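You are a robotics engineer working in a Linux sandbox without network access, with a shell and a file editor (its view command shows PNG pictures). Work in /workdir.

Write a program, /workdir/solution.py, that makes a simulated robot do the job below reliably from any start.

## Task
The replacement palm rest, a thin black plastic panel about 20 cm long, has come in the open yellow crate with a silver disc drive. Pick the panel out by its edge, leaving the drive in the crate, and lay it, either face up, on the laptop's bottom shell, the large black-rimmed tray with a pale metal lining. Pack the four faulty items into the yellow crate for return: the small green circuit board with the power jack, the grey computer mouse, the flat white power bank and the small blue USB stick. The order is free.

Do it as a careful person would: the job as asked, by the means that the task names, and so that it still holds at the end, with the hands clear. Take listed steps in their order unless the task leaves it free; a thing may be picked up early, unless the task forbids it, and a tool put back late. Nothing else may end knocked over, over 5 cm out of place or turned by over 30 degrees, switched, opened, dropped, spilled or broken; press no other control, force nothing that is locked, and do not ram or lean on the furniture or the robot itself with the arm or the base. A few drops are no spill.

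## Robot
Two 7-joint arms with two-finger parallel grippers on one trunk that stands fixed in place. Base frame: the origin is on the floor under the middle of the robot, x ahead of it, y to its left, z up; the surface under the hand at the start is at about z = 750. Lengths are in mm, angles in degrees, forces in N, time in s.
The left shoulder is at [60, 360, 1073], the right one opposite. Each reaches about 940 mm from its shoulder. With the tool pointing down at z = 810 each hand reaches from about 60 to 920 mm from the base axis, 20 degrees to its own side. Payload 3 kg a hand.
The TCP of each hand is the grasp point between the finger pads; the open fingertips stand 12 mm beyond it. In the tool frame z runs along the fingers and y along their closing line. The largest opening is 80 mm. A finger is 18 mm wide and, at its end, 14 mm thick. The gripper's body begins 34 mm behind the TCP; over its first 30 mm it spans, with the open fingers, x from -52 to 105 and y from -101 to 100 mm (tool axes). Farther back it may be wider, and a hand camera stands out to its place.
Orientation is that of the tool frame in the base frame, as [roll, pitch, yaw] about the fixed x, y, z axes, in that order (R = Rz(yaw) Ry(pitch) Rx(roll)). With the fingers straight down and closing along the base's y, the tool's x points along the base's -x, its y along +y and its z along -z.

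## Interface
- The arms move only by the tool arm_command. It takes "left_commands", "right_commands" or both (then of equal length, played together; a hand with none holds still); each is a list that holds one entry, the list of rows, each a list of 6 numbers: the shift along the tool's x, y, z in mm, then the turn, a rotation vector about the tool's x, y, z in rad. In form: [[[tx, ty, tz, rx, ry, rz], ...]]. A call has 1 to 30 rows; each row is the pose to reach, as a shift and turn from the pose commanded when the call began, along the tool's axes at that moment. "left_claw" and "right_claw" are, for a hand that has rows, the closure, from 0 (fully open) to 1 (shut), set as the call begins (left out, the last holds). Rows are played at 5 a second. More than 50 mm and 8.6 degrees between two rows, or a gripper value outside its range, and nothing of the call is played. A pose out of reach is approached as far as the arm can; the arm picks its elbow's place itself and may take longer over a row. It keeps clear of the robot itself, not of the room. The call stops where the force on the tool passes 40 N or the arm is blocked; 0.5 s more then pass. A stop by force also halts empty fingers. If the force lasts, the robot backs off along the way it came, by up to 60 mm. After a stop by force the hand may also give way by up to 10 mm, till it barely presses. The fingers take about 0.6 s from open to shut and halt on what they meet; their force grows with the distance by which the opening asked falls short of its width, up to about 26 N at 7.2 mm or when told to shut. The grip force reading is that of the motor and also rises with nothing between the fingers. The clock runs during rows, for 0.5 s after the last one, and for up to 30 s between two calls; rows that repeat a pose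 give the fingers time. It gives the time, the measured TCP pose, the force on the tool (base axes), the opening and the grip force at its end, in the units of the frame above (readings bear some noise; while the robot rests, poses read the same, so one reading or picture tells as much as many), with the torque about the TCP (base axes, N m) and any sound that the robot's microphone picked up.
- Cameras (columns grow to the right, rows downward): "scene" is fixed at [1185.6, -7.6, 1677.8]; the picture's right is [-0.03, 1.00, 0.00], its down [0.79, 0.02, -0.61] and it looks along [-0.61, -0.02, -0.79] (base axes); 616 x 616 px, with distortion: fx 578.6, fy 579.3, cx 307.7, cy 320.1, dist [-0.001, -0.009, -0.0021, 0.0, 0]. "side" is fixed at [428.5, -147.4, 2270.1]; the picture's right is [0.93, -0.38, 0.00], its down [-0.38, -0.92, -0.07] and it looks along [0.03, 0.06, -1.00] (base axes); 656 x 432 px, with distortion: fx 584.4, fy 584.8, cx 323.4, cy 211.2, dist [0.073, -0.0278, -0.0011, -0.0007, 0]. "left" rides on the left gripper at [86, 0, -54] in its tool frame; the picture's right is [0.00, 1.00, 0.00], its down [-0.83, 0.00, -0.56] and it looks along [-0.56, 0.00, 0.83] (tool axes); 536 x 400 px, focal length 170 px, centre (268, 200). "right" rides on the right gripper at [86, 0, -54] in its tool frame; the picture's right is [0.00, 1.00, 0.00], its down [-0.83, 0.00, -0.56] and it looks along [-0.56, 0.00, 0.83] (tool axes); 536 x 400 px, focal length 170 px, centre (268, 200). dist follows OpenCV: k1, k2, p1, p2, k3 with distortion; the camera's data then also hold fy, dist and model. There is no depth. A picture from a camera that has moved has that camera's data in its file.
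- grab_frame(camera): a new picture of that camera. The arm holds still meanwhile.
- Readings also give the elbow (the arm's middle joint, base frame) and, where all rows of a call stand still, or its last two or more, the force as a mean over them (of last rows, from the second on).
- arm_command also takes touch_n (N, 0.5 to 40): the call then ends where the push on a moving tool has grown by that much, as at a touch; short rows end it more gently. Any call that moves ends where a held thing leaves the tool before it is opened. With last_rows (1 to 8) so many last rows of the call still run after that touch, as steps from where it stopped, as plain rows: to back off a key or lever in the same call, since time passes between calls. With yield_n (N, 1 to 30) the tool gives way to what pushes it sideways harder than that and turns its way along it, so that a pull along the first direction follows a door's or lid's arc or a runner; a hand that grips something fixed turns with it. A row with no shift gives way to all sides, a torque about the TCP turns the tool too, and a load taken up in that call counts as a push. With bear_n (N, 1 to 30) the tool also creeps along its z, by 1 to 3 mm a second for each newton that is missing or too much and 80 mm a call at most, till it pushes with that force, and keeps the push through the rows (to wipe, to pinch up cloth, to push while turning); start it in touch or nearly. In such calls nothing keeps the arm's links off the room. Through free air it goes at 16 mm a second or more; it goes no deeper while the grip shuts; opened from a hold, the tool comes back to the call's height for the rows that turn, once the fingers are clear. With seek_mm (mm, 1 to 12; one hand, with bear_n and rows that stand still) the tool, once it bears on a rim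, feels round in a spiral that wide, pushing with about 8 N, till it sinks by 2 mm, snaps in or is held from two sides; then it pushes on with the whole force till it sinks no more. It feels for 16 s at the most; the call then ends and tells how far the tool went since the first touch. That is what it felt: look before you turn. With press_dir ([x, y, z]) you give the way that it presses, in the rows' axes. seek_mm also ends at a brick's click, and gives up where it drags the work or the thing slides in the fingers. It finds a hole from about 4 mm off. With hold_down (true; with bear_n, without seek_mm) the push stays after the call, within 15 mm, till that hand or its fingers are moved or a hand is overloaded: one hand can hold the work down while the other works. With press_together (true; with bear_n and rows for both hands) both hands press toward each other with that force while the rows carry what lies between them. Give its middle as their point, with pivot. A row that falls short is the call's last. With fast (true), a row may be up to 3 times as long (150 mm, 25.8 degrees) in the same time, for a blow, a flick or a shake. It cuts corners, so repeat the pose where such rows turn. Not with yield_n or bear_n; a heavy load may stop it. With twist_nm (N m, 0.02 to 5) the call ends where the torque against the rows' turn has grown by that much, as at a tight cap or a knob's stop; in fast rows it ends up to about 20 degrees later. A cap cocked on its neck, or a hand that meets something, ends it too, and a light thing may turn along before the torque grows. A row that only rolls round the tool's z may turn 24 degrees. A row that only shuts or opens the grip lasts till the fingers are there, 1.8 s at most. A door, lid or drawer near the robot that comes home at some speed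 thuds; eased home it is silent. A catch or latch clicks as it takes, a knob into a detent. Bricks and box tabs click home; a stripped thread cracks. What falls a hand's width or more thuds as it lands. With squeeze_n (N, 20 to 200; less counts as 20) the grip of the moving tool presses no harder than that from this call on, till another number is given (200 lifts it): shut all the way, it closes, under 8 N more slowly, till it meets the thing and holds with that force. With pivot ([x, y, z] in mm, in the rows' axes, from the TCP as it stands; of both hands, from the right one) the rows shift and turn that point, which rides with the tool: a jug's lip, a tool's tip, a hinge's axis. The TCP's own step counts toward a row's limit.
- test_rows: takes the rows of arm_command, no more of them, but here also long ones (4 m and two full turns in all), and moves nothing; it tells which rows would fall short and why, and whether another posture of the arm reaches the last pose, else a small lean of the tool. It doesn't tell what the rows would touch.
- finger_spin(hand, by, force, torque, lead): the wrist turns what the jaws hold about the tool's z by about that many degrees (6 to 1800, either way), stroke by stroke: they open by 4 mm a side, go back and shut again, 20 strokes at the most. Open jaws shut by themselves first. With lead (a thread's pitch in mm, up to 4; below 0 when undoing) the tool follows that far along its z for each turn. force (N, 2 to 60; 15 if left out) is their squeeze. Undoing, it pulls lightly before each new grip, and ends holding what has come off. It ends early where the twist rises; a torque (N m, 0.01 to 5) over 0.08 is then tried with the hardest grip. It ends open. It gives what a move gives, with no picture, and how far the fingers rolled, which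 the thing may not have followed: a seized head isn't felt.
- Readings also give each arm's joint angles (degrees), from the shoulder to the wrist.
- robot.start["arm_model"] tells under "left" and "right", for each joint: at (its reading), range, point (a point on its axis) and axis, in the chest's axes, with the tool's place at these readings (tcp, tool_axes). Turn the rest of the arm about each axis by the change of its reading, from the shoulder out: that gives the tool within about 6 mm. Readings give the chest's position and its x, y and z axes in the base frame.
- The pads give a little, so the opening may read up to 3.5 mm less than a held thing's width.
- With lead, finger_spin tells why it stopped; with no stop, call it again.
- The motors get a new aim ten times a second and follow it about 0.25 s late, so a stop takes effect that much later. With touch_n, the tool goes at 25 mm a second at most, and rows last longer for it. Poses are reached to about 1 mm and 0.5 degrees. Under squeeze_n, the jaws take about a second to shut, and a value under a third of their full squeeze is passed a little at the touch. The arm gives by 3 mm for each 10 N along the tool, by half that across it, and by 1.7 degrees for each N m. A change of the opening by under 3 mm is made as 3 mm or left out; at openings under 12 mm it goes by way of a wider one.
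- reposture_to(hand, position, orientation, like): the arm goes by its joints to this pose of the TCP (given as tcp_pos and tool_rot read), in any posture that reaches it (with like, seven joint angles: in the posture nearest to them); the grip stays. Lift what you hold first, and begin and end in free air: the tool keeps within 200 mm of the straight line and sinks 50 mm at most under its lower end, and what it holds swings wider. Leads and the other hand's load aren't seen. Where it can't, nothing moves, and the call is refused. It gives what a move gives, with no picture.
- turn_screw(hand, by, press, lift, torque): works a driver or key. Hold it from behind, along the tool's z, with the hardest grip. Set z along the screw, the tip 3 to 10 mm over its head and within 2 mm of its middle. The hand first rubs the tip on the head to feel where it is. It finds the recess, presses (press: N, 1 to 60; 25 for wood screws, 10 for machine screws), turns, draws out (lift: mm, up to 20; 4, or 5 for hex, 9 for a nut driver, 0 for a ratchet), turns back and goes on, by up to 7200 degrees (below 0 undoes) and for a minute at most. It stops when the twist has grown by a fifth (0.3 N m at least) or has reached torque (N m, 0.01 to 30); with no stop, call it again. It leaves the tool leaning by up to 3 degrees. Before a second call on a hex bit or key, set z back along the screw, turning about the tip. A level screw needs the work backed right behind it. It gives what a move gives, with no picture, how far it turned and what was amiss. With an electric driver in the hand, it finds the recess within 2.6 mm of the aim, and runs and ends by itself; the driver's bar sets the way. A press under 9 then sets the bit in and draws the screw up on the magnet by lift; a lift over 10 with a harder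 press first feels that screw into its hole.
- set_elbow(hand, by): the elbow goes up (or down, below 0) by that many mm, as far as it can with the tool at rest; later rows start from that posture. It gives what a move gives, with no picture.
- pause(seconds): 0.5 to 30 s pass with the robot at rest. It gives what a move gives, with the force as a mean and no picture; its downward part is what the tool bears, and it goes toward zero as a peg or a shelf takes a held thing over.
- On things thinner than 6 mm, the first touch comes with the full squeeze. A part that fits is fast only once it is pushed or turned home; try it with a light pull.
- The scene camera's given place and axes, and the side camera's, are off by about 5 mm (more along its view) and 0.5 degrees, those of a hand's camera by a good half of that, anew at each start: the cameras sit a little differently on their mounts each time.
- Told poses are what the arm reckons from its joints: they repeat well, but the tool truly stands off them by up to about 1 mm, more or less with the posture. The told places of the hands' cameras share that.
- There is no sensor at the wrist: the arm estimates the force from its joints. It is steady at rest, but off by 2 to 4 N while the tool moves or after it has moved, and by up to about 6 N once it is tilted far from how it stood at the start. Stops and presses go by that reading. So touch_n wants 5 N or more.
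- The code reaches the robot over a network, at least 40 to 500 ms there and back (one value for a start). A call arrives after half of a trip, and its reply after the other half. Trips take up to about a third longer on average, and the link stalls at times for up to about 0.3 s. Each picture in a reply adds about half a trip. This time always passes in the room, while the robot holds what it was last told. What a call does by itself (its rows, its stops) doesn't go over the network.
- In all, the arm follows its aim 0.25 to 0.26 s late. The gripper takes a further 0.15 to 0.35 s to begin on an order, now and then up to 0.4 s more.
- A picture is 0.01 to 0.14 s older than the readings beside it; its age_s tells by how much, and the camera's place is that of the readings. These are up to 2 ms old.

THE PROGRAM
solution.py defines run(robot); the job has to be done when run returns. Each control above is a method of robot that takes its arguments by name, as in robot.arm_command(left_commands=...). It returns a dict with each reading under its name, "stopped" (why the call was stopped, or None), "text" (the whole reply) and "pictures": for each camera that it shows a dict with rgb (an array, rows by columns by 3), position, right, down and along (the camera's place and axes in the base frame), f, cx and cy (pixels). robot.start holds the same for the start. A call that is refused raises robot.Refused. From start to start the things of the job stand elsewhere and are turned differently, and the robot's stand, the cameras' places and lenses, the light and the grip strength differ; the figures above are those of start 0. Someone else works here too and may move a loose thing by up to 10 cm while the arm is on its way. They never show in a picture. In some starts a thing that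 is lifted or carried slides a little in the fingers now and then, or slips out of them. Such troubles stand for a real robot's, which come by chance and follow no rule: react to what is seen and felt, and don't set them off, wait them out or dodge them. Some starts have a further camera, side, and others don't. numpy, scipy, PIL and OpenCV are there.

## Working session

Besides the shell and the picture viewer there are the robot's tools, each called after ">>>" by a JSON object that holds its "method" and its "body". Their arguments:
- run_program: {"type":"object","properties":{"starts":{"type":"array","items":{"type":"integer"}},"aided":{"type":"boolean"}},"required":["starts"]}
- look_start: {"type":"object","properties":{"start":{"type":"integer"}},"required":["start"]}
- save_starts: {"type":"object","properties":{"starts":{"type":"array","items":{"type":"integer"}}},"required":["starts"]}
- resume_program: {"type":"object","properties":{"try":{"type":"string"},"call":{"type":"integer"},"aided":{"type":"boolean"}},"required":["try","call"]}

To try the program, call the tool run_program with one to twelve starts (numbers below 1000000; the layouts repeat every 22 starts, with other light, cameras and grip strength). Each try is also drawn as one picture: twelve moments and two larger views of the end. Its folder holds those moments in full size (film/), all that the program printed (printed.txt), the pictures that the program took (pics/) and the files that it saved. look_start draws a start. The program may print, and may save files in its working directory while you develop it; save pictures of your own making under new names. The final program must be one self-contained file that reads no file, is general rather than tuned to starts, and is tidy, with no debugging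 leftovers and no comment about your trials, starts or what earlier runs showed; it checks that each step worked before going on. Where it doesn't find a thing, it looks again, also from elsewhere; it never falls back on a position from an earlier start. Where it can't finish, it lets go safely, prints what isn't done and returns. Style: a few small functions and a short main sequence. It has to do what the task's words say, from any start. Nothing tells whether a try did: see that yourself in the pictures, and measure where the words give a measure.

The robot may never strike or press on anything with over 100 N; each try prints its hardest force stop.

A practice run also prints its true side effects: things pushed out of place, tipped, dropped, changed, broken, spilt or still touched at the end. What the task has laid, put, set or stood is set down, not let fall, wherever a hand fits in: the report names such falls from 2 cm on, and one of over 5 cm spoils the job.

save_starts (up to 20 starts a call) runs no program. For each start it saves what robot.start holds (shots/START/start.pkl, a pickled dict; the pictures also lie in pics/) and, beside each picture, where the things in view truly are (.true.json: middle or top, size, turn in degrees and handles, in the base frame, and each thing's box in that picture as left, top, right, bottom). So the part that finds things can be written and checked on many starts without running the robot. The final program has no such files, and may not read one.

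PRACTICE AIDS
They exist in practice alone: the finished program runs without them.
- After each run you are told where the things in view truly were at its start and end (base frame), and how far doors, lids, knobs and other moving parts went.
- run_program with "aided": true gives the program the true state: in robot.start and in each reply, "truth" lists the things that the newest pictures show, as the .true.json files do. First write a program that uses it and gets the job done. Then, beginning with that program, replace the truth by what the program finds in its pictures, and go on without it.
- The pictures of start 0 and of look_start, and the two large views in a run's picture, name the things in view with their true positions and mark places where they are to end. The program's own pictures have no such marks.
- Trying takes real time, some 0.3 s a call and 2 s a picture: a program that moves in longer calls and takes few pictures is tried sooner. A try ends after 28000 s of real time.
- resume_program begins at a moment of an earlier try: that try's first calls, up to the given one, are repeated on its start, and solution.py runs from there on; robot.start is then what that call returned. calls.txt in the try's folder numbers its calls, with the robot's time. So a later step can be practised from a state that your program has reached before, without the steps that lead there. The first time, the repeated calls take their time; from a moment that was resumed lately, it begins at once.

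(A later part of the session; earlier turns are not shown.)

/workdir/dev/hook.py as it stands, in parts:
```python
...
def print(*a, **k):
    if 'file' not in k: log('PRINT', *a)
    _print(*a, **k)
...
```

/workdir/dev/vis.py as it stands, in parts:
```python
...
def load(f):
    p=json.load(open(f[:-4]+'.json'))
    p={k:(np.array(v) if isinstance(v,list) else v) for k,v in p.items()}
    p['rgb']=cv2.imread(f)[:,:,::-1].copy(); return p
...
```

```bash
cd /workdir; ls runs | tail -20; dev/lg 019_start6 | head -120
```

```text
015_start54
016_start55
016_start56
016_start57
016_start58
016_start59
016_start60
016_start61
016_start62
016_start63
016_start64
016_start65
017_start2
018_start1
018_start11
018_start8
019_start0
019_start16
019_start5
019_start6
 1.5 1 #1 arm r 4 [ 570.7 -155.9 1240. ] [-180. 0. -180.] w 80.0 F [-0.1, -0.1, 0.2] q [17 -2 5 96 0 86 22] 
 5.6 4 #2 arm r 14 [ 331. -570. 1239.7] [-180. 0. -180.] w 80.0 F [-1.6, -0.8, 0] q [ 0 -44 -24 129 -17 92 -19] 
 6.4 5 #3 arm l 1 [ 429.5 321.1 1109.8] [-180. 0. -180.] w 80.0 F [0.4, -0.1, -1.4] q [ 3 -33 2 145 1 68 5] 
 8.0 6 #4 arm l 5 [ 453.5 329.9 1110.1] [ 180. -28. -180.] w 80.0 F [0.7, -0.4, -0.7] q [ 3 -10 1 122 2 96 3] 
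 10.4 10 #6 arm l 8 [ 615.4 147.7 1042. ] [-180. -6. 165.] w 80.0 F [-0.1, 0.9, 0.4] q [ 12 13 10 105 -2 68 7] 
 11.6 11 #8 arm l 2 [ 615.4 147.8 1077.4] [-180. -6. 165.] w 80.0 F [1.3, -0.2, -0.6] q [ 12 12 10 102 -1 73 7] 
 13.5 13 #9 arm l 7 [ 415.8 60.1 1077.8] [180. -20. 150.] w 80.0 F [0.6, 1.3, -0.8] q [ 20 -3 18 118 4 84 8] 
 13.5 14 #10 camera_mount [ 0.1 0. -4. 0. 0. -0.1]
 15.5 16 #11 arm l 5 [ 417. 60.9 1239.8] [-180. -20. 150.] w 80.0 F [0.3, 1.1, -1.2] q [ 20 -3 18 95 4 108 8] 
 19.1 19 #12 arm l 15 [ 330.7 569.5 1241.5] [-180. 0. 180.] w 80.0 F [2, -0.5, 0.2] q [ -2 -43 -23 128 -15 92 -21] 
 22.2 22 #13 arm r 9 [ 452.4 -330.9 1110.1] [-180. -28. 180.] w 80.0 F [-0.5, 1.4, 2.2] q [ 10 -10 -7 122 1 96 4] 
 25.3 25 #15 arm r 8 [ 615.3 -148.5 1041. ] [-180. -6. -165.] w 80.0 F [0.1, 0.4, 0.7] q [ 19 13 2 105 0 68 6] 
 27.2 27 #17 arm r 2 [ 616.4 -147.7 1078.2] [-180. -6. -165.] w 80.0 F [-1.4, 0.9, 1.2] q [ 19 12 2 101 0 73 6] 
 29.2 29 #18 arm r 7 [ 415.5 -59. 1077.1] [-180. -20. -150.] w 80.0 F [0.1, 0.3, 0.5] q [ 27 -2 12 118 3 84 8] 
 29.2 30 #19 camera_mount [-0.8 -1.4 0.2 0. 0. 0.6]
 29.2 31 #19 find_crate (([455.2, 14.4, 750. , 0. , 0. , -99.3]), (20.1), ([454, 16, 812], -99, 0))
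 29.2 32 #19 find_shape ('shell', ([782., 33., 88.]), 0.67, ([781, 33, 775], 90, 0), 'pic', 6)
 29.2 34 #19 find_shape ('USB stick', ([534., 166., 110.]), 0.66, ([529, 174, 754], 112, 0), 'pic', 6)
 29.2 35 #19 find_shape ('circuit board', ([389. , 183.8, 10. ]), 0.59, ([387, 185, 757], 10, 0), 'pic', 6)
 29.2 36 #19 find_shape ('power bank', ([543.2, 527. , 98. ]), 0.97, ([541, 528, 758], -171, 0), 'pic', 6)
 29.2 36 #19 find_shape ('mouse', ([ 406. , -365.7, 105. ]), 0.75, ([405, -365, 769], 15, 0), 'pic', 6)
 37.5 43 #20 arm r 6 [ 401.3 24.6 1074.7] [180. -10. 170.] w 80.0 F [-2.1, -0.7, 2.5] q [ 30 -3 16 120 10 68 52] 
 38.5 45 #22 arm r 1 [ 401.4 24.5 1081.3] [180. -10. 170.] w 80.0 F [-2.1, -0.5, 0.4] q [ 30 -3 16 120 10 69 52] 
 40.9 47 #23 arm r 9 [ 455.2 14.6 1081.7] [ 180. -24. -129.] w 80.0 F [-1.6, 1.3, 2.5] q [29 15 17 95 -6 94 -3] 
 43.3 50 #25 arm r 8 [ 464.7 -88.8 1078.3] [180. -0. -85.] w 80.0 F [-0.8, 0.3, -1] q [ 22 -11 11 129 2 62 -63] 
 45.1 54 #27 arm r 5 [ 463.9 -90. 1240.2] [180. -0. -85.] w 80.0 F [-0.9, 1.2, -1.5] q [ 25 -13 8 108 2 85 -62] 
 48.7 58 #28 arm r 15 [ 327.5 -569.5 1238.7] [180. 0. 180.] w 80.0 F [-2.9, 1.3, 1.4] q [-12 -41 -18 130 -11 90 -25] 
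 52.8 62 #29 arm l 17 [ 401.2 5.4 1071.2] [ 180. -10. -170.] w 80.0 F [1.7, 0.2, -0.2] q [ 13 -7 30 124 12 69 47] 
 53.9 63 #31 arm l 1 [ 401.8 5.5 1081.3] [ 180. -10. -170.] w 80.0 F [1.8, -0.3, -0.8] q [ 13 -7 29 123 12 70 47] 
 56.2 66 #32 arm l 9 [ 454.7 13.4 1081.1] [-180. -24. 130.] w 80.0 F [0.2, 0.6, -0.4] q [ 15 12 30 100 -8 93 -3] 
 58.8 68 #34 arm l 8 [ 464.8 119.3 1078.3] [180. -0. 85.] w 80.0 F [1.4, -2.5, 0.2] q [ 9 -14 21 132 6 61 -69] 
 58.8 70 #35 find_crate (([453.7, 14. , 750. , 0. , 0. , -99.2]), (18.4), ([454, 16, 812], -99, 0))
 58.8 72 #35 find_panel (([409.6, -1.2, 881.5, 0. , 0. , -0.2]), (64.8), ([410, 0, 881], 180, 0))
 58.8 72 #35 find_shape ('drive', ([406.5, -9.2, 6.8]), 0.95, ([406, -8, 890], -173, 0), 'pic', 12)
 58.8 75 #35 best_ways (1085, 9, ((9.6), 5.3, 'right', False))
 66.4 79 #36 arm l 5 [ 464.7 119.8 1239.9] [-180. -0. 85.] w 80.0 F [1, -0.4, -1.4] q [ 9 -17 18 111 5 85 -69] 
 69.7 84 #37 arm l 14 [ 329.7 570. 1239.6] [-180. 0. 180.] w 80.0 F [0.9, -1.8, 0.1] q [-27 -39 -8 130 -5 89 -33] 
 73.1 87 #38 arm r 14 [ 444.8 -130.1 1117.5] [ 90. -0. -170.] w 80.0 F [-6.2, -4, -0.5] q [ 22 -9 -19 144 83 93 -46] 
 75.3 90 #39 arm r 6 [ 445.5 -130.8 1117.4] [ 90. -0. -170.] w 32.2 F [-6.4, -3.1, -0.3] q [ 22 -9 -19 144 83 93 -46] 
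 77.1 92 #40 arm r 6 [ 446.3 -131.5 909.8] [ 90. 0. -170.] w 32.2 F [-5.8, -3.8, -0.6] q [ 19 24 -16 139 87 98 -73] 
 80.5 95 #41 arm r 10 [439.2 -91.1 878.9] [ 90. 0. -170.] w 32.2 F [-7.2, -2.2, 0.6] q [ 23 28 -14 138 92 96 -75] 
 82.8 98 #42 arm r 6 [439.1 -91.1 879.3] [ 90. 0. -170.] w 8.8 F [-7.1, -1.9, 2.6] q [ 23 28 -14 138 92 96 -75] 
 82.8 98 #42 INHAND palm rest [13.3 2.4 94.7] tilt 0
 87.2 104 #43 truth moved palm rest [410, 0, 881] -> [449, -19, 874] 171.0 23
 87.2 104 #43 truth moved parts bin [454, 16, 812] -> [455, 23, 812] -99.0 0
 87.2 104 #43 truth moved disc drive [406, -8, 890] -> [449, 34, 862] 172.0 23
 87.2 104 #43 arm r 19 [ 464.8 -107.1 907.9] [ 112. -4. -180.] w 8.8 F [-4.1, -1.1, -4.9] q [ 28 11 -15 144 92 68 -58] 
 91.9 115 #44 truth moved palm rest [449, -19, 874] -> [450, -8, 851] 171.0 65
 91.9 115 #44 truth moved disc drive [449, 34, 862] -> [451, 47, 804] 171.0 47
 91.9 115 #44 arm r 19 [473. -51.7 933. ] [155. -9. 175.] w 8.8 F [-5.2, -1.5, -2.7] q [ 42 5 -9 137 45 38 3] 
 96.4 124 #45 truth moved disc drive [451, 47, 804] -> [447, 29, 760] 169.0 0
 96.4 124 #45 arm r 19 [ 472.2 -59.3 1089.4] [170. -10. 172.] w 8.8 F [-0.9, 0.5, -3] q [ 42 -6 -10 124 14 65 34] 
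 96.4 124 #45 take_panel (([ 30. , -90.3]), ([-0.2, 1. ]))
 96.4 125 #45 best_ways (48, 9, ((15.9), 4.2, 'right', False))
 97.4 126 #46 arm r 1 [ 473.3 -58.9 1100.4] [170. -10. 172.] w 8.8 F [-1, 0.8, -1.6] q [ 42 -7 -10 122 14 66 34] 
 100.5 130 #47 arm r 10 [ 807.9 -65.8 1099.4] [ 119. -5. -173.] w 8.8 F [-4.7, -2, -0.6] q [ 13 56 -10 43 69 89 -3] 
 102.3 132 #48 truth moved palm rest [781, 15, 1056] -> [782, 15, 874] 178.0 30
 102.3 132 #48 arm r 6 [808.6 -66.2 917.7] [ 119. -5. -173.] w 8.8 F [-5.4, -3.1, -2.3] q [ 14 66 -10 49 72 82 -17] 
 105.0 138 #49 truth moved palm rest [782, 15, 874] -> [783, 16, 829] 178.0 27
 105.0 138 #49 arm r 7 [808.9 -67. 868.6] [ 118. -4. -173.] w 9.0 F [-3.7, -2.7, 1.7] q [ 13 72 -8 45 72 80 -20] 
 105.0 138 #49 INHAND palm rest [12.7 4.8 94.6] tilt 27
 108.4 143 #50 truth moved palm rest [783, 16, 829] -> [783, 7, 810] 179.0 19
 108.4 143 #50 arm r 6 [809. -66.5 869.1] [ 118. -4. -173.] w 80.0 F [-4.8, -1.8, -0.8] q [ 13 72 -8 45 72 80 -20] 
 112.6 148 #51 truth moved palm rest [783, 7, 810] -> [781, 4, 786] 177.0 2
 112.6 148 #51 arm r 18 [806.4 -98.9 828.9] [146. -0. 178.] w 80.0 F [-2.6, 0.7, -0.6] q [ 26 62 -20 64 60 60 -14] 
 114.2 151 #52 arm r 5 [807.9 -97.2 999.6] [146. -0. 178.] w 80.0 F [-3, -1.7, -2.8] q [ 27 49 -23 64 55 71 -5] 
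 116.3 153 #53 arm r 9 [ 805.2 -97.7 1183. ] [145. -0. 178.] w 80.0 F [-2.4, 0.2, -1.7] q [ 16 54 -20 26 50 93 14] 
 117.5 154 #54 arm r 4 [ 804.7 -97.4 1185.5] [145. 0. 178.] w 80.0 F [-3.3, -0.8, -0.9] q [ 16 54 -19 27 50 93 14] 
 117.5 154 #54 PRINT Setback: the panel is not seen on the shell
 118.4 154 #55 arm r 4 [ 803.5 -97.6 1187.4] [145. -0. 178.] w 80.0 F [-2.5, -0.6, -1.4] q [ 16 54 -18 27 49 93 14] 
 119.7 155 #56 arm r 4 [ 802.9 -97.2 1190. ] [145. 0. 178.] w 80.0 F [-3.4, -0.4, -0.4] q [ 16 54 -17 27 48 93 15] 
 123.0 158 #57 rep r 0 [ 399.1 24.1 1144.6] [180. -10. 170.] w 80.0 F [-1.7, 0.6, -0.3] q [ -4 -8 47 113 14 79 49] like [-13. -5. 57. 120. 14. 69. 48.] 
 124.2 160 #58 arm r 3 [ 400. 23.1 1074.6] [180. -10. 170.] w 80.0 F [-2, 1.5, 1.5] q [ -3 -4 48 120 12 69 49] 
 125.2 161 #60 arm r 1 [ 400.3 22.5 1081.4] [-180. -10. 170.] w 80.0 F [-1.5, 1, 0.5] q [ -3 -5 47 120 12 70 49] 
 127.6 164 #61 arm r 9 [ 454. 15.2 1080.4] [ 180. -24. -130.] w 80.0 F [-1.8, 2.1, 1.6] q [ 2 21 50 95 -15 96 4] 
 130.0 167 #63 arm r 8 [ 462.5 -90.2 1079.3] [-180. 0. -85.] w 80.0 F [-1.1, 1.1, -0.6] q [-10 -15 42 130 11 62 -70] 
 131.8 169 #65 arm r 5 [ 461.7 -90.2 1239.6] [-180. 0. -85.] w 80.0 F [-2.4, 1.7, -1.1] q [-11 -18 38 109 11 86 -70] 
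 135.3 172 #66 arm r 15 [ 330.6 -569.4 1242.5] [-180. 0. -180.] w 80.0 F [-1.6, 0.5, -0.5] q [-45 -38 5 129 3 89 -41] 
 139.5 176 #67 arm l 17 [ 400.9 4. 1073.8] [ 180. -10. -170.] w 80.0 F [1, 1.2, -1.8] q [-20 -12 60 124 19 71 41] 
 140.5 178 #69 arm l 1 [ 400.7 4.2 1081.4] [-180. -10. -170.] w 80.0 F [0.9, 0.3, -1.6] q [-19 -13 59 123 20 72 41] 
 142.9 180 #70 arm l 9 [ 453.8 13.5 1081.1] [180. -24. 130.] w 80.0 F [-0.4, 0.3, -1.2] q [-13 21 63 100 -17 95 5] 
 145.2 183 #72 arm l 8 [ 462.4 118.2 1078.4] [180. 0. 85.] w 80.0 F [1.1, -1.5, 0.2] q [-22 -22 49 132 18 63 -78] 
 145.2 184 #73 find_crate (([456. , 22.3, 750. , 0. , 0. , -99.4]), (35.8), ([455, 24, 812], -99, 0))
 145.2 187 #73 find_panel (([ 633.8, -20.6, 845.1, -168.3, 60.8, 9. ]), (14.3), ([781, 4, 786], 177, 2))
 152.5 193 #74 arm l 16 [ 698.8 -47. 1027.2] [-180. -1. -24.] w 80.0 F [0.9, -1, 0] q [ 4 52 50 62 -38 80 -156] 
 154.9 197 #76 arm l 9 [ 696.4 -45.6 1152. ] [180. -2. -24.] w 80.0 F [0.1, -0.7, 0.2] q [ 21 56 44 26 -37 102 -165] 
 154.9 199 #76 find_panel (([ 682.5, 103.2, 862.1, 50.2, 71.3, -138.6]), (15.9), ([781, 4, 786], 177, 2))
 154.9 201 #76 REFUSED reposture_to it found no way there; nothing moved
 154.9 201 #76 REFUSED reposture_to it found no way there; nothing moved
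 154.9 202 #76 REFUSED reposture_to it found no way there; nothing moved
 154.9 202 #76 REFUSED reposture_to it found no way there; nothing moved
 154.9 202 #76 REFUSED reposture_to it found no way there; nothing moved
 162.8 207 #77 rep l 0 [ 656.9 149.9 1119.5] [-180. -20. -180.] w 80.0 F [0.7, -1.5, -1.5] q [ 35 31 -26 68 17 103 11] like [ 43. 35. -34. 81. 22. 90. 6.] 
 164.2 208 #78 arm l 4 [ 657.7 149.6 1011.6] [-180. -20. 180.] w 80.0 F [1.1, -0.2, -0.3] q [ 36 32 -24 81 17 89 9] 
 164.2 209 #79 find_shape ('panel', ([805., 2., -3.]), 0.25, ([781, 4, 786], 177, 2), 'pic', 20)
 164.2 209 #79 find_shape ('panel', ([798., 111., 0.]), 0.26, ([781, 4, 786], 177, 2), 'pic', 20)
 167.6 212 #80 arm l 9 [ 656.9 150.4 1220.8] [-180. -20. 180.] w 80.0 F [1.2, -0.6, 0.4] q [ 23 46 -20 26 21 129 17] 
 171.3 215 #81 rep l 0 [ 397.2 149.7 1120. ] [-180. -20. 180.] w 80.0 F [2.4, -0.5, 0.8] q [-15 -22 37 127 19 90 15] like [-26. -18. 52. 138. 22. 75. 12.] 
 172.7 216 #82 arm l 4 [ 397.2 150.9 1010.7] [ 180. -20. -180.] w 80.0 F [1.1, 0.3, 0.2] q [-14 -15 41 138 18 73 16] 
 172.7 217 #83 find_shape ('panel', ([231., 72., 91.]), 0.28, ([781, 4, 786], 177, 2), 'pic', 21)
 172.7 218 #83 find_shape ('panel', ([219., 82., 0.]), 0.4, ([781, 4, 786], 177, 2), 'pic', 21)
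 175.7 221 #84 arm l 7 [ 397. 151.2 1239.8] [ 180. -20. -180.] w 80.0 F [1.2, -0.9, -1.5] q [-15 -21 34 109 17 108 18] 
 179.0 224 #85 arm l 13 [ 330.5 570.7 1239.7] [180. -0. 180.] w 80.0 F [0.9, -1.7, -0.6] q [-26 -39 -8 129 -5 89 -33] 
 182.6 227 #86 arm r 14 [ 395.6 -150.1 1008.5] [-180. -20. -180.] w 80.0 F [-1.2, 1, 0.9] q [-35 -23 60 137 26 77 8] 
 182.6 229 #87 find_shape ('panel', ([ 230., -134., 90.]), 0.31, ([781, 4, 786], 177, 2), 'pic', 22)
 182.6 229 #87 find_shape ('panel', ([ 230., -160., 90.]), 0.25, ([781, 4, 786], 177, 2), 'pic', 22)
 185.5 232 #88 arm r 7 [ 396.5 -150.9 1239.9] [-180. -20. -180.] w 80.0 F [-0.1, 0.7, 0.4] q [-34 -28 46 109 23 111 10] 
 188.7 237 #89 arm r 13 [ 328.7 -570.7 1240. ] [ 180. -0. -180.] w 80.0 F [-0.7, 0.6, 0] q [-40 -38 1 129 1 89 -39] 
 191.7 240 #90 arm l 12 [ 658.1 449.3 1013.1] [-180. -20. 180.] w 80.0 F [0.2, 0.3, 0] q [-14 25 7 90 -5 85 -5] 
 191.7 241 #91 find_shape ('panel', ([493.1, 557.7, 91. ]), 0.08, ([781, 4, 786], 177, 2), 'pic', 23)
 191.7 242 #91 find_shape ('panel', ([480., 546., 0.]), 0.13, ([781, 4, 786], 177, 2), 'pic', 23)
 194.8 245 #92 arm l 7 [ 658.1 449.4 1239.8] [-180. -20. 180.] w 80.0 F [1.3, -0.2, -0.4] q [-11 31 6 47 -5 122 -7] 
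 197.5 249 #93 arm l 10 [ 329.8 570.2 1240.9] [180. 0. 180.] w 80.0 F [1.5, -1.2, 0.8] q [-26 -39 -8 129 -5 89 -32] 
 200.7 252 #94 arm r 12 [ 657.7 -450.4 1010.1] [-180. -20. 180.] w 80.0 F [-1.2, 0.8, 0.3] q [-25 27 21 90 -11 86 -1] 
 200.7 253 #95 find_shape ('panel', ([ 821., -431., 0.]), 0.15, ([781, 4, 786], 177, 2), 'pic', 24)
 200.7 254 #95 find_shape ('panel', ([ 807., -413., 90.]), 0.1, ([781, 4, 786], 177, 2), 'pic', 24)
 203.5 256 #96 arm r 7 [ 657.1 -451.5 1240.9] [180. -20. 180.] w 80.0 F [-4.2, 0.7, 0.5] q [-18 32 20 46 -12 123 -4] 
 206.2 258 #97 arm r 10 [ 329.9 -570.1 1239.7] [-180. -0. -180.] w 80.0 F [-0.4, 0.3, 0.3] q [-41 -38 2 130 1 89 -40] 
 208.5 260 #98 arm l 8 [ 397.4 449.8 1010.7] [-180. -20. 180.] w 80.0 F [0.6, -1.1, 0.1] q [-19 -18 6 145 -3 73 -12] 
 208.5 261 #99 find_shape ('panel', ([230., 280., 90.]), 0.31, ([781, 4, 786], 177, 2), 'pic', 25)
```

```bash
cd /workdir; cat dev/ds.py; ls runs/019_start6 runs/019_start6/film; cat runs/019_start6/printed.txt | head -30; python3 -c "
import json,glob
f=sorted(glob.glob('shots/6/pics/*scene*.true.json'))[0]
for t in json.load(open(f)): print(t)
"
```

```text
import pickle,glob,numpy as np,cv2
def data(s):
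    f=glob.glob(f'/workdir/runs/01[56]_start{s}/data.pkl')[0]
    return pickle.load(open(f,'rb'))
def sheet(ims,out,cols,sc=1,labels=None):
    o=[]
    for i,im in enumerate(ims):
        im=np.ascontiguousarray(im)
        if im.ndim==2: im=cv2.cvtColor(np.clip(im,0,255).astype(np.uint8),cv2.COLOR_GRAY2RGB)
        im=np.clip(im,0,255).astype(np.uint8)
        if sc!=1: im=cv2.resize(im,None,fx=sc,fy=sc,interpolation=cv2.INTER_CUBIC if sc>1 else cv2.INTER_AREA)
        im=im.copy()
        if labels: cv2.putText(im,str(labels[i]),(4,14),0,0.5,(255,0,0),1)
        o.append(im)
    H=max(i.shape[0] for i in o);W=max(i.shape[1] for i in o)
    o=[cv2.copyMakeBorder(i,0,H-i.shape[0],0,W-i.shape[1],0) for i in o]
    while len(o)%cols: o.append(o[0]*0)
    cv2.imwrite('/workdir/v/'+out+'.png',np.vstack([np.hstack(o[i:i+cols]) for i in range(0,len(o),cols)])[:,:,::-1])
from vis import proj
from lib0 import *
def T(D): 
    t={x['name']:x for x in D['start']['truth']}
    for v in D['views']:
        for k,x in v['truth'].items(): t.setdefault(k,x)
    return t
def crop(v,c,r=90,s=4):
    u=proj(v,c).round().astype(int); M=np.array([[s,0,-(u[0]-r)*s+(s-1)/2],[0,s,-(u[1]-r)*s+(s-1)/2]],float)
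    im=cv2.warpAffine(v['rgb'],M,(2*r*s,2*r*s),flags=cv2.INTER_CUBIC)
    w=dict(v); w.update(f=v['f']*s,cx=(v['cx']-u[0]+r)*s,cy=(v['cy']-u[1]+r)*s,rgb=im); return w
def wire(w,segs,col=(0,255,255)):
    for a,b in segs:
        p=proj(w,np.array([a,b]))-0.5
        if np.isfinite(p).all(): cv2.line(w['rgb'],tuple((p[0]*16).astype(int).tolist()),tuple((p[1]*16).astype(int).tolist()),col,1,cv2.LINE_AA,4)
def boxsegs(lo,hi):
    import itertools
    P=list(itertools.product(*zip(lo,hi))); return np.array([(a,b) for a in P for b in P if a<b and sum(x!=y for x,y in zip(a,b))==1],float)
runs/019_start6:
calls.txt
film
film.png
log.txt
pics
printed.txt
solution.py

runs/019_start6/film:
00_0s.png
01_25s.png
02_54s.png
03_73s.png
04_102s.png
05_130s.png
06_173s.png
07_218s.png
08_273s.png
09_323s.png
10_402s.png
11_488s.png
Setback: the panel is not seen on the shell
Setback: the panel is not seen on the shell
Setback: the fingers missed the USB stick
Setback: the USB stick is not to be seen
sim 488 s, real 617 s
time_s
things
```

```bash
cd /workdir; python3 -c "
import json,glob
f=sorted(glob.glob('shots/6/pics/*scene*.true.json'))[0]
for t in json.load(open(f))['things']: print(t)
"; ls runs/019_start6/pics | head -50; grep -n "drive tray" runs/019_start6/log.txt runs/019_start0/log.txt runs/019_start5/log.txt runs/019_start16/log.txt| cut -c1-200 | head -30
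```

```text
{'name': 'palm rest', 'centre': [410.0, 0.0, 881.0], 'size': [178.0, 204.0, 13.0], 'yaw': 180.0, 'tilt': 0, 'foot_top_z': [875.0, 888.0], 'box': [188, 259, 304, 323]}
{'name': 'laptop bottom shell', 'centre': [781.0, 33.0, 775.0], 'size': [337.0, 237.0, 19.0], 'yaw': 90.0, 'tilt': 0, 'foot_top_z': [766.0, 785.0], 'box': [89, 404, 330, 560]}
{'name': 'power bank', 'centre': [541.0, 528.0, 758.0], 'size': [68.0, 140.0, 16.0], 'yaw': -171.0, 'tilt': 0, 'foot_top_z': [749.0, 766.0], 'box': [473, 395, 557, 427]}
{'name': 'parts bin', 'centre': [454.0, 16.0, 812.0], 'size': [150.0, 235.0, 125.0], 'yaw': -99.0, 'tilt': 0, 'foot_top_z': [750.0, 875.0], 'handles': [[341.0, 35.0, 815.0]], 'box': [192, 279, 309, 396]}
{'name': 'power jack board', 'centre': [387.0, 185.0, 757.0], 'size': [60.0, 40.0, 15.0], 'yaw': 10.0, 'tilt': 0, 'foot_top_z': [750.0, 765.0], 'box': [332, 328, 352, 349]}
{'name': 'computer mouse', 'centre': [405.0, -365.0, 769.0], 'size': [63.0, 112.0, 38.0], 'yaw': 15.0, 'tilt': 0, 'foot_top_z': [750.0, 788.0], 'box': [71, 302, 124, 324]}
{'name': 'usb stick', 'centre': [529.0, 174.0, 754.0], 'size': [58.0, 18.0, 9.0], 'yaw': 112.0, 'tilt': 0, 'foot_top_z': [750.0, 759.0], 'box': [311, 379, 341, 390]}
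{'name': 'disc drive eject button', 'centre': [427.0, -73.0, 890.0], 'moves': 'slides', 'axis': [-0.12, 0.99, 0.0], 'now': -0.0, 'shut_open': [0.0, 2.0]}
{'name': 'disc drive tray', 'centre': [402.0, -19.0, 889.0], 'handles': [[414.0, -73.0, 892.0]], 'moves': 'slides', 'axis': [0.12, -0.99, 0.0], 'now': 0.0, 'shut_open': [0.0, 95.0], 'box': [208, 263, 222, 303]}
{'name': 'disc drive', 'centre': [406.0, -8.0, 890.0], 'size': [128.0, 126.0, 13.0], 'yaw': -173.0, 'tilt': 0, 'foot_top_z': [884.0, 897.0], 'box': [211, 263, 282, 305]}
{'name': 'tweezers leg', 'centre': [602.0, 303.0, 754.0], 'moves': 'turns', 'axis': [0.0, 0.0, -1.0], 'pivot': [605.0, 250.0, 754.0], 'now': -0.0, 'shut_open': [0.0, 6.0], 'box': [361, 416, 427, 425]}
{'name': 'tweezers', 'centre': [608.0, 306.0, 754.0], 'size': [128.0, 8.0, 8.0], 'yaw': 90.0, 'tilt': 0, 'foot_top_z': [750.0, 758.0], 'box': [356, 416, 427, 430]}
{'name': 'soldering iron cord', 'centre': [782.0, -227.0, 777.0], 'corners': [[612.0, -238.0, 753.0], [665.0, -421.0, 848.0], [1041.0, -214.0, 758.0], [979.0, -119.0, 769.0]], 'top_z': 872.0, 'box': [-13, 350, 126, 613]}
{'name': 'steel parts dish', 'centre': [680.0, 350.0, 759.0], 'size': [110.0, 75.0, 18.0], 'yaw': 86.0, 'tilt': 0, 'foot_top_z': [750.0, 768.0], 'box': [380, 432, 450, 481]}
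{'name': 'soldering iron plug', 'centre': [665.0, -420.0, 807.0], 'size': [34.0, 22.0, 62.0], 'yaw': 90.0, 'tilt': 0, 'foot_top_z': [776.0, 838.0], 'box': [-11, 362, 14, 385]}
{'name': 'small plastic cup', 'centre': [650.0, 530.0, 772.0], 'size': [52.0, 51.0, 45.0], 'yaw': 90.0, 'tilt': 0, 'foot_top_z': [749.0, 795.0], 'box': [508, 431, 544, 470]}
000_left.json
000_left.png
000_right.json
000_right.png
000_scene.json
000_scene.png
000_side.json
000_side.png
006_left.json
006_left.png
008_left.json
008_left.png
012_left.json
012_left.png
017_right.json
017_right.png
020_right.json
020_right.png
023_right.json
023_right.png
026_right.json
026_right.png
029_right.json
029_right.png
032_right.json
032_right.png
037_left.json
037_left.png
041_left.json
041_left.png
043_left.json
043_left.png
077_right.json
077_right.png
080_right.json
080_right.png
083_right.json
083_right.png
088_left.json
088_left.png
091_left.json
091_left.png
093_left.json
093_left.png
096_left.json
096_left.png
106_left.json
106_left.png
111_left.json
111_left.png
runs/019_start6/log.txt:58:  87.2  104 #43       truth moved disc drive tray [402.0, -19.0, 889.0] -> [443.0, 24.0, 865.0] None None
runs/019_start6/log.txt:62:  91.9  115 #44       truth moved disc drive tray [443.0, 24.0, 865.0] -> [444.0, 40.0, 811.0] None None
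runs/019_start6/log.txt:65:  96.4  124 #45       truth moved disc drive tray [444.0, 40.0, 811.0] -> [439.0, 16.0, 759.0] None None
runs/019_start0/log.txt:56: 106.5  123 #42       truth moved disc drive tray [452.0, -69.0, 889.0] -> [478.0, -56.0, 906.0] None None
runs/019_start0/log.txt:61: 112.2  135 #43       truth moved disc drive tray [478.0, -56.0, 906.0] -> [529.0, 16.0, 814.0] None None
runs/019_start0/log.txt:64: 117.8  144 #44       truth moved disc drive tray [529.0, 16.0, 814.0] -> [511.0, -7.0, 759.0] None None
runs/019_start5/log.txt:57:  98.5  109 #42       truth moved disc drive tray [352.0, -69.0, 889.0] -> [431.0, -109.0, 889.0] None None
runs/019_start5/log.txt:62: 103.9  117 #43       truth moved disc drive tray [431.0, -109.0, 889.0] -> [392.0, -143.0, 804.0] None None
runs/019_start5/log.txt:65: 109.4  129 #44       truth moved disc drive tray [392.0, -143.0, 804.0] -> [410.0, -132.0, 759.0] None None
runs/019_start16/log.txt:61: 100.4  134 #48       truth moved disc drive tray [359.0, -67.0, 800.0] -> [364.0, -66.0, 801.0] None None
runs/019_start16/log.txt:65: 102.4  136 #49       truth moved disc drive tray [364.0, -66.0, 801.0] -> [381.0, -63.0, 806.0] None None
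runs/019_start16/log.txt:70: 105.1  140 #51       truth moved disc drive tray [382.0, -63.0, 806.0] -> [392.0, -61.0, 808.0] None None
runs/019_start16/log.txt:113: 193.8  228 #85       truth moved disc drive tray [392.0, -61.0, 808.0] -> [398.0, -59.0, 806.0] None None
```

View /workdir/runs/019_start6/film.png

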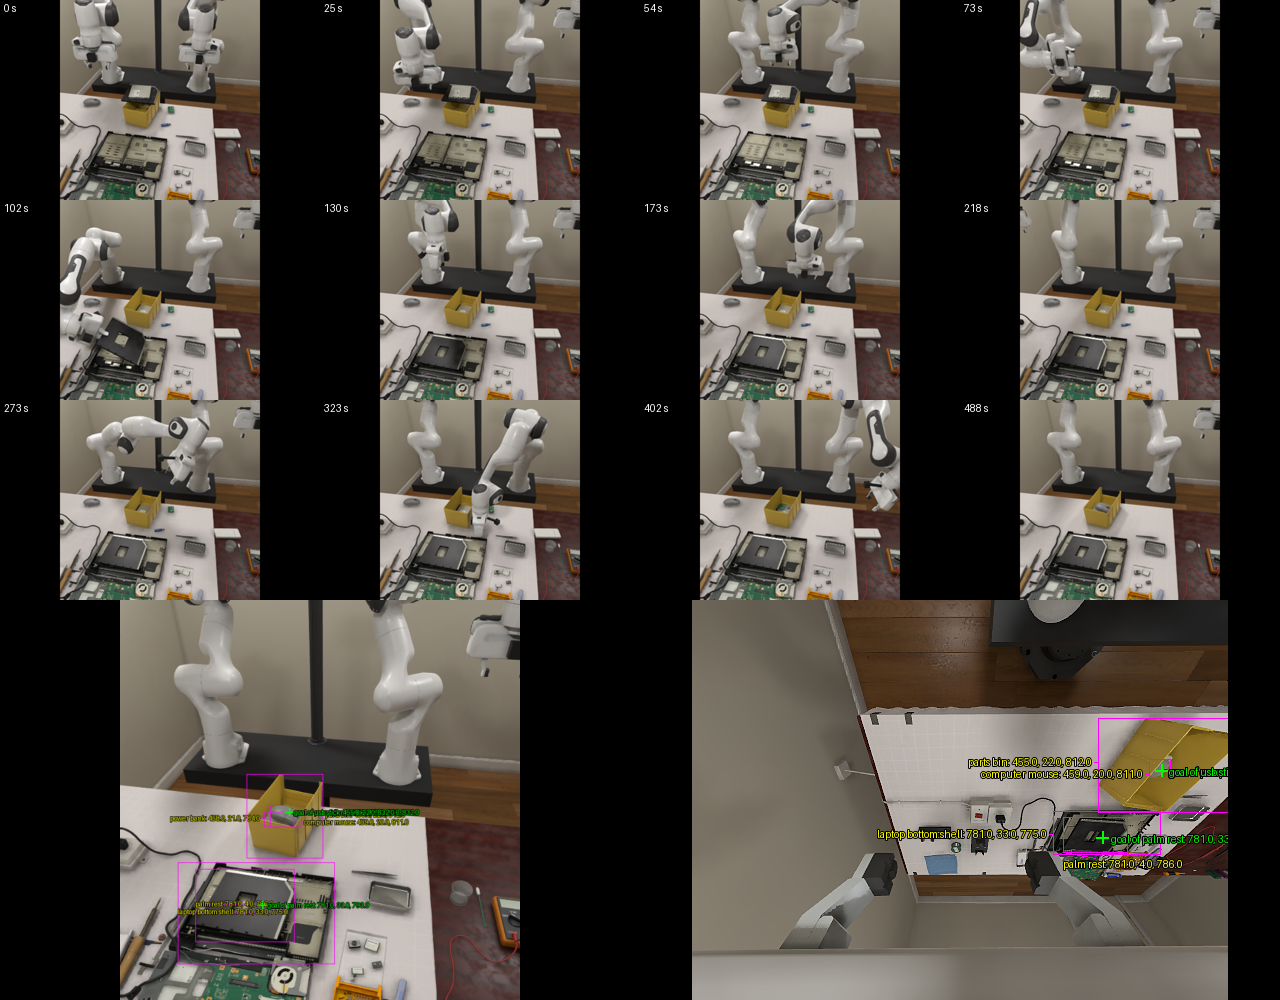

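```bash
cd /workdir; for s in 0 5 16 6; do echo "== $s"; dev/lg 019_start$s | grep -n -e INHAND -e PRINT -e "left the tool" -e "pick " -e "take_panel" | cut -c1-170; done
```

```text
== 0
42: 100.7 113 #41 INHAND palm rest [ 9.8 1.3 100.4] tilt 0
52: 117.8 144 #44 take_panel (([ 45. , -90.3]), ([-0.3, 0.9]))
60: 130.1 161 #48 INHAND palm rest [ 8.8 -1.9 100. ] tilt 154
62: 131.6 164 #49 INHAND palm rest [ 8.8 -5.2 99.3] tilt 155
73: 149.0 189 #56 PRINT Setback: the panel is not seen on the shell
124: 257.1 302 #103 PRINT Setback: the panel is not seen on the shell
179: 380.5 442 #154 PRINT Setback: the panel is not seen on the shell
237: 504.7 582 #209 PRINT Setback: the panel is not seen on the shell
292: 625.8 714 #261 PRINT Setback: the panel is not seen on the shell
312: 677.5 772 #281 INHAND usb stick [-7.7 0.4 9.9] tilt 0
314: 680.5 776 #282 pick ('left', ([-1.2, 0. , 16.7]), (15.0))
318: 683.8 781 #284 arm l 21 [ 542.8 159.4 1010.1] [180. -15. 162.] w 0.0 F [-1, 3.5, 0.6] q [ -3 9 26 115 -3 72 6] row 5 (left hand): the held thing left the tool; the c
319: 683.8 781 #284 PRINT Setback: the left arm was stopped: row 5 (left hand): the held thing left the tool; the commanded pose is now the measured one
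332: 706.5 813 #295 INHAND usb stick [ 2.6 -0.2 20. ] tilt 0
334: 709.5 818 #296 pick ('left', ([ 3.6, -0. , 28.2]), (45.0))
357: 766.2 910 #315 INHAND power jack board [ 1. -0.2 7. ] tilt 0
359: 769.2 915 #316 pick ('right', ([ 0. , -0. , 14.5]), (-0.0))
381: 823.8 1004 #334 INHAND power bank [-13.9 -0.3 10.9] tilt 0
383: 826.8 1012 #335 arm l 10 [570.2 335.9 980. ] [180. 12. 17.] w 57.8 F [-1.8, 1.2, 0.2] q [ -20 7 22 123 2 62 -162] row 10 (left hand): the held thing left the tool; t
384: 826.8 1012 #335 PRINT Setback: the left arm was stopped: row 10 (left hand): the held thing left the tool; the commanded pose is now the measured one
400: 872.2 1086 #350 INHAND power bank [-14.6 -0.5 11.7] tilt 0
402: 875.2 1094 #351 pick ('left', ([-13.8, -0. , 19.4]), (-12.0))
425: 925.3 1168 #370 INHAND computer mouse [-4.2 -0.2 -4.4] tilt 0
427: 927.8 1172 #371 arm r 10 [ 454.5 -450.8 925.4] [-180. -15. -114.] w 22.2 F [2.6, -0.2, -0.9] q [ -4 -8 -4 151 -23 43 -57] row 8 (right hand): the held thing left the
428: 927.8 1172 #371 PRINT Setback: the right arm was stopped: row 8 (right hand): the held thing left the tool; the commanded pose is now the measured one
444: 968.6 1225 #386 INHAND computer mouse [-4.5 0.5 -4.6] tilt 0
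446: 971.8 1230 #387 pick ('right', ([-8.5, -0. , 14.7]), (15.0))
== 5
42: 92.8 101 #41 INHAND palm rest [-75.5 -1.2 78.9] tilt 0
52: 109.4 129 #44 take_panel (([77.5, 75. ]), ([-1., 0.]))
62: 120.2 145 #49 INHAND palm rest [-77.9 -4.1 76.9] tilt 38
82: 145.2 170 #65 PRINT Setback: the crate is not to be seen
92: 155.2 180 #74 PRINT Setback: the crate is not to be seen
102: 165.3 189 #83 PRINT Setback: the crate is not to be seen
112: 175.5 199 #92 PRINT Setback: the crate is not to be seen
122: 185.8 207 #101 PRINT Setback: the crate is not to be seen
132: 206.3 225 #110 INHAND usb stick [11.9 0.3 20.7] tilt 0
134: 209.1 228 #111 pick ('left', ([ 2.6, -0. , 21.6]), (30.0))
168: 284.2 306 #142 INHAND power jack board [-0.1 0.5 10.1] tilt 0
170: 287.1 308 #143 pick ('right', ([-1.2, 0. , 16.7]), (15.0))
195: 341.0 361 #164 INHAND power bank [-28.4 -0.3 5.4] tilt 0
197: 343.9 365 #165 pick ('right', ([-30. , 0. , 14.5]), (-0.0))
216: 383.2 403 #181 INHAND computer mouse [-25.4 1.4 -9.1] tilt 0
218: 386.1 406 #182 pick ('right', ([-30.2, 0. , 8.9]), (15.0))
== 16
85: 189.9 221 #84 INHAND palm rest [-0. -3.1 77.6] tilt 73
88: 193.8 228 #85 take_panel (([77.5, 0. ]), ([-1., 0.]))
103: 214.7 257 #94 PRINT Setback: the panel is not seen on the shell
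150: 295.4 327 #135 PRINT Setback: the panel is not seen on the shell
165: 316.7 345 #148 PRINT Setback: the crate is not to be seen
175: 325.6 353 #157 PRINT Setback: the crate is not to be seen
185: 334.5 362 #166 PRINT Setback: the crate is not to be seen
195: 343.8 373 #175 PRINT Setback: the crate is not to be seen
205: 352.7 379 #184 PRINT Setback: the crate is not to be seen
220: 373.1 399 #198 PRINT Setback: the USB stick is not to be seen
242: 415.0 440 #217 PRINT Setback: the fingers missed the USB stick
255: 437.1 459 #229 INHAND usb stick [ 5.5 -0.1 17.3] tilt 0
257: 439.9 464 #230 pick ('left', ([ 8.6, 0. , 25.1]), (30.0))
281: 495.4 519 #250 INHAND power jack board [ 0.8 0.2 10.1] tilt 1
283: 498.1 522 #251 pick ('right', ([-1.2, 0. , 16.7]), (15.0))
309: 549.5 571 #273 INHAND power bank [-32.6 0.4 6. ] tilt 0
311: 552.2 575 #274 pick ('right', ([-30. , 0. , 14.5]), (-0.0))
315: 556.2 579 #276 INHAND power bank [-32.3 0.4 9. ] tilt 38
324: 564.9 591 #279 INHAND power bank [-31.8 0. 13.1] tilt 14
338: 587.4 611 #290 INHAND computer mouse [-25.2 0.2 -9.5] tilt 0
340: 590.1 613 #291 pick ('right', ([-30.2, -0. , 8.9]), (15.0))
== 6
43: 82.8 98 #42 INHAND palm rest [13.3 2.4 94.7] tilt 0
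53: 96.4 124 #45 take_panel (([ 30. , -90.3]), ([-0.2, 1. ]))
61: 105.0 138 #49 INHAND palm rest [12.7 4.8 94.6] tilt 27
69: 117.5 154 #54 PRINT Setback: the panel is not seen on the shell
127: 215.2 269 #103 PRINT Setback: the panel is not seen on the shell
151: 262.1 322 #125 PRINT Setback: the fingers missed the USB stick
171: 291.8 356 #144 PRINT Setback: the USB stick is not to be seen
188: 322.7 392 #159 INHAND usb stick [-8.9 0.4 9.7] tilt 1
190: 325.3 396 #160 pick ('left', ([-14. , -0. , 14.5]), (-0.0))
212: 367.0 451 #178 INHAND power jack board [ 9.7 -0.4 16.5] tilt 1
214: 369.6 454 #179 pick ('right', ([ 6. , -0. , 23.6]), (30.0))
237: 409.7 511 #198 INHAND power bank [-27.4 0.3 -0.1] tilt 0
239: 412.2 514 #199 pick ('left', ([-29.5, 0. , 3.1]), (30.0))
265: 459.1 579 #220 INHAND computer mouse [-12. -0.9 -0.8] tilt 1
267: 461.7 583 #221 pick ('right', ([-6.4, 0. , 17.8]), (-12.0))
275: 474.0 601 #226 INHAND computer mouse [-11.6 0.2 -3.6] tilt 11
```

```bash
cd /workdir; dev/lg 019_start5 | grep -n -B14 -m1 "crate is not to be seen" | cut -c1-170; echo; dev/lg 019_start6 | grep -B22 -m1 "USB stick is not to be seen" | cut -c1-170
```

```text
68- 129.8 155 #53 arm l 5 [684.2 62. 999.7] [-145. -0. -180.] w 79.8 F [1.8, 4, -0.3] q [ 12 25 9 100 39 50 -5] 
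69- 130.8 156 #54 arm l 1 [ 684.4 62.2 1003.6] [-145. 0. -180.] w 79.8 F [2.2, 2.3, 0.8] q [ 12 24 9 101 39 49 -5] 
70- 133.0 157 #55 arm l 6 [ 667.2 -14.5 1002.6] [180. -10. 180.] w 79.8 F [-0.1, 2.9, 0.2] q [30 40 0 68 5 81 29] 
71- 133.0 159 #56 find_shape ('panel', ([778.1, -41.9, 4. ]), 0.32, ([740, -42, 786], -85, 0), 'pic', 13)
72- 133.0 159 #56 find_shape ('panel', ([749.1, -42.1, 4. ]), 0.48, ([740, -42, 786], -85, 0), 'pic', 13)
73- 136.4 162 #57 arm l 9 [ 666.1 -12.7 1151.3] [-180. -10. 180.] w 79.8 F [2.1, 2.2, 1.1] q [ 30 52 1 26 4 111 32] 
74- 137.5 163 #58 arm l 5 [ 665. -12.6 1152.6] [180. -10. 180.] w 79.8 F [1.6, 2.5, 0.7] q [ 30 51 1 26 4 111 32] 
75- 138.6 164 #59 arm l 5 [ 664.4 -12.3 1156. ] [-180. -10. 180.] w 79.8 F [1.4, 3.3, -1.4] q [ 29 51 2 27 4 111 32] 
76- 139.7 165 #60 arm l 5 [ 664. -11.6 1157.9] [-180. -10. 180.] w 79.8 F [3.1, 2.6, -1.1] q [ 29 51 2 27 4 111 32] 
77- 140.8 166 #61 arm l 5 [ 662.7 -11.4 1162.4] [-180. -10. 180.] w 79.8 F [0.9, 0.9, -1.1] q [ 29 50 2 27 4 112 32] 
78- 141.9 167 #62 arm l 5 [ 661.5 -11.4 1165. ] [-180. -10. 180.] w 79.8 F [2.1, 2.4, 0.8] q [ 29 50 2 27 4 112 32] 
79- 143.0 168 #63 arm l 5 [ 660.9 -10.2 1167.2] [-180. -10. 180.] w 79.8 F [1.8, 2.8, -0.8] q [ 29 53 2 21 4 114 32] 
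80- 144.1 169 #64 arm l 5 [ 660. -9.1 1170.4] [-180. -10. 180.] w 79.8 F [0, 1.3, 1.8] q [ 29 51 2 23 4 114 32] 
81- 145.2 170 #65 arm l 4 [ 659.3 -9.1 1172.8] [-180. -10. 180.] w 79.8 F [0.9, 1.6, -0.4] q [ 29 50 2 26 4 112 32] 
82: 145.2 170 #65 PRINT Setback: the crate is not to be seen

 259.9 321 #124 arm r 3 [527.9 178.6 767.5] [180. -30. -69.] w 48.0 F [0.5, 2.6, 2.7] q [ 35 74 40 55 -62 88 -35] 
 262.1 322 #125 arm r 6 [528. 178.6 767.6] [180. -30. -69.] w 0.0 F [0.6, 2.6, 2.6] q [ 35 74 40 55 -62 88 -35] 
 262.1 322 #125 PRINT Setback: the fingers missed the USB stick
 264.3 324 #126 arm r 6 [528. 178.6 767.6] [180. -30. -69.] w 16.1 F [0.6, 2.6, 2.6] q [ 35 74 40 55 -62 88 -35] 
 265.7 326 #127 arm r 4 [522.1 193.1 793.5] [180. -30. -69.] w 16.1 F [-0.3, 2.2, 0.8] q [ 37 73 40 52 -61 90 -36] 
 267.6 328 #128 arm r 7 [ 522.7 192.8 1030.2] [180. -30. -69.] w 16.1 F [-0.9, 2.2, 2.4] q [ 41 59 42 41 -57 110 -47] 
 270.0 330 #129 arm r 6 [ 522.5 192.3 1029.7] [180. -30. -69.] w 80.0 F [-0.6, 3, 2.7] q [ 41 59 42 42 -57 110 -47] 
 271.6 332 #130 arm r 9 [ 521.1 190.8 1070.2] [180. -30. -69.] w 80.0 F [-2.1, 1.2, 1.7] q [ 48 62 39 26 -58 116 -54] 
 273.0 334 #131 arm r 7 [ 519.7 189.3 1080.7] [180. -30. -69.] w 80.0 F [-3.5, 1.9, 1.1] q [ 49 62 37 25 -57 117 -55] 
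 274.5 336 #132 arm r 7 [ 517.5 188. 1091.3] [180. -30. -68.] w 80.0 F [-1, 1.2, 1.3] q [ 48 60 37 27 -56 117 -55] 
 275.8 337 #133 arm r 7 [ 515.6 186.5 1101. ] [180. -30. -68.] w 80.0 F [-1.9, 2.1, 1.6] q [ 50 60 34 24 -54 118 -57] 
 277.1 338 #134 arm r 6 [ 515. 185.7 1105. ] [-180. -29. -68.] w 80.0 F [-1.7, 1.3, 1.2] q [ 50 59 34 25 -53 117 -57] 
 278.2 340 #135 arm r 1 [ 513.5 183.9 1111.9] [180. -30. -68.] w 80.0 F [-1.3, 1.5, 0.3] q [ 50 58 33 25 -53 118 -57] 
 281.8 343 #136 rep r 0 [ 416.2 -149.4 1120.1] [-180. -20. 180.] w 80.0 F [-1.4, 1.4, 0.5] q [ 9 -15 16 124 12 88 21] like [ -9. -8. 35. 136. 14. 69. 18.] 
 283.1 344 #137 arm r 4 [ 415.9 -150. 990. ] [180. -20. 180.] w 80.0 F [-2, 0.6, 2.5] q [ 9 -7 17 137 12 69 20] 
 283.1 345 #138 find_shape ('USB stick', ([ 212., -358., -5.]), 0, ([579, 143, 754], 110, 0), 'pic', 33)
 285.7 347 #139 arm r 8 [ 676.3 -150.4 989.3] [ 180. -20. -180.] w 80.0 F [-2.3, 1.7, 0.8] q [ 8 36 12 78 -1 86 19] 
 285.7 348 #140 find_shape ('USB stick', ([ 884., -218., 4.]), 0, ([579, 143, 754], 110, 0), 'pic', 34)
 289.1 351 #141 arm r 12 [ 416.1 -449.6 990.3] [ 180. -20. -180.] w 80.0 F [-1.4, 3.2, 0.9] q [-11 -14 -1 144 -5 69 -10] 
 289.1 353 #142 find_shape ('USB stick', ([ 212., -658., -5.]), 0, ([579, 143, 754], 110, 0), 'pic', 35)
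 291.8 355 #143 arm r 8 [ 676.3 -449.9 988.6] [180. -20. 180.] w 80.0 F [-2, 0.5, 0.8] q [-8 30 0 86 -3 84 -7] 
 291.8 356 #144 find_shape ('USB stick', ([ 472., -658., -5.]), 0, ([579, 143, 754], 110, 0), 'pic', 36)
 291.8 356 #144 PRINT Setback: the USB stick is not to be seen
```

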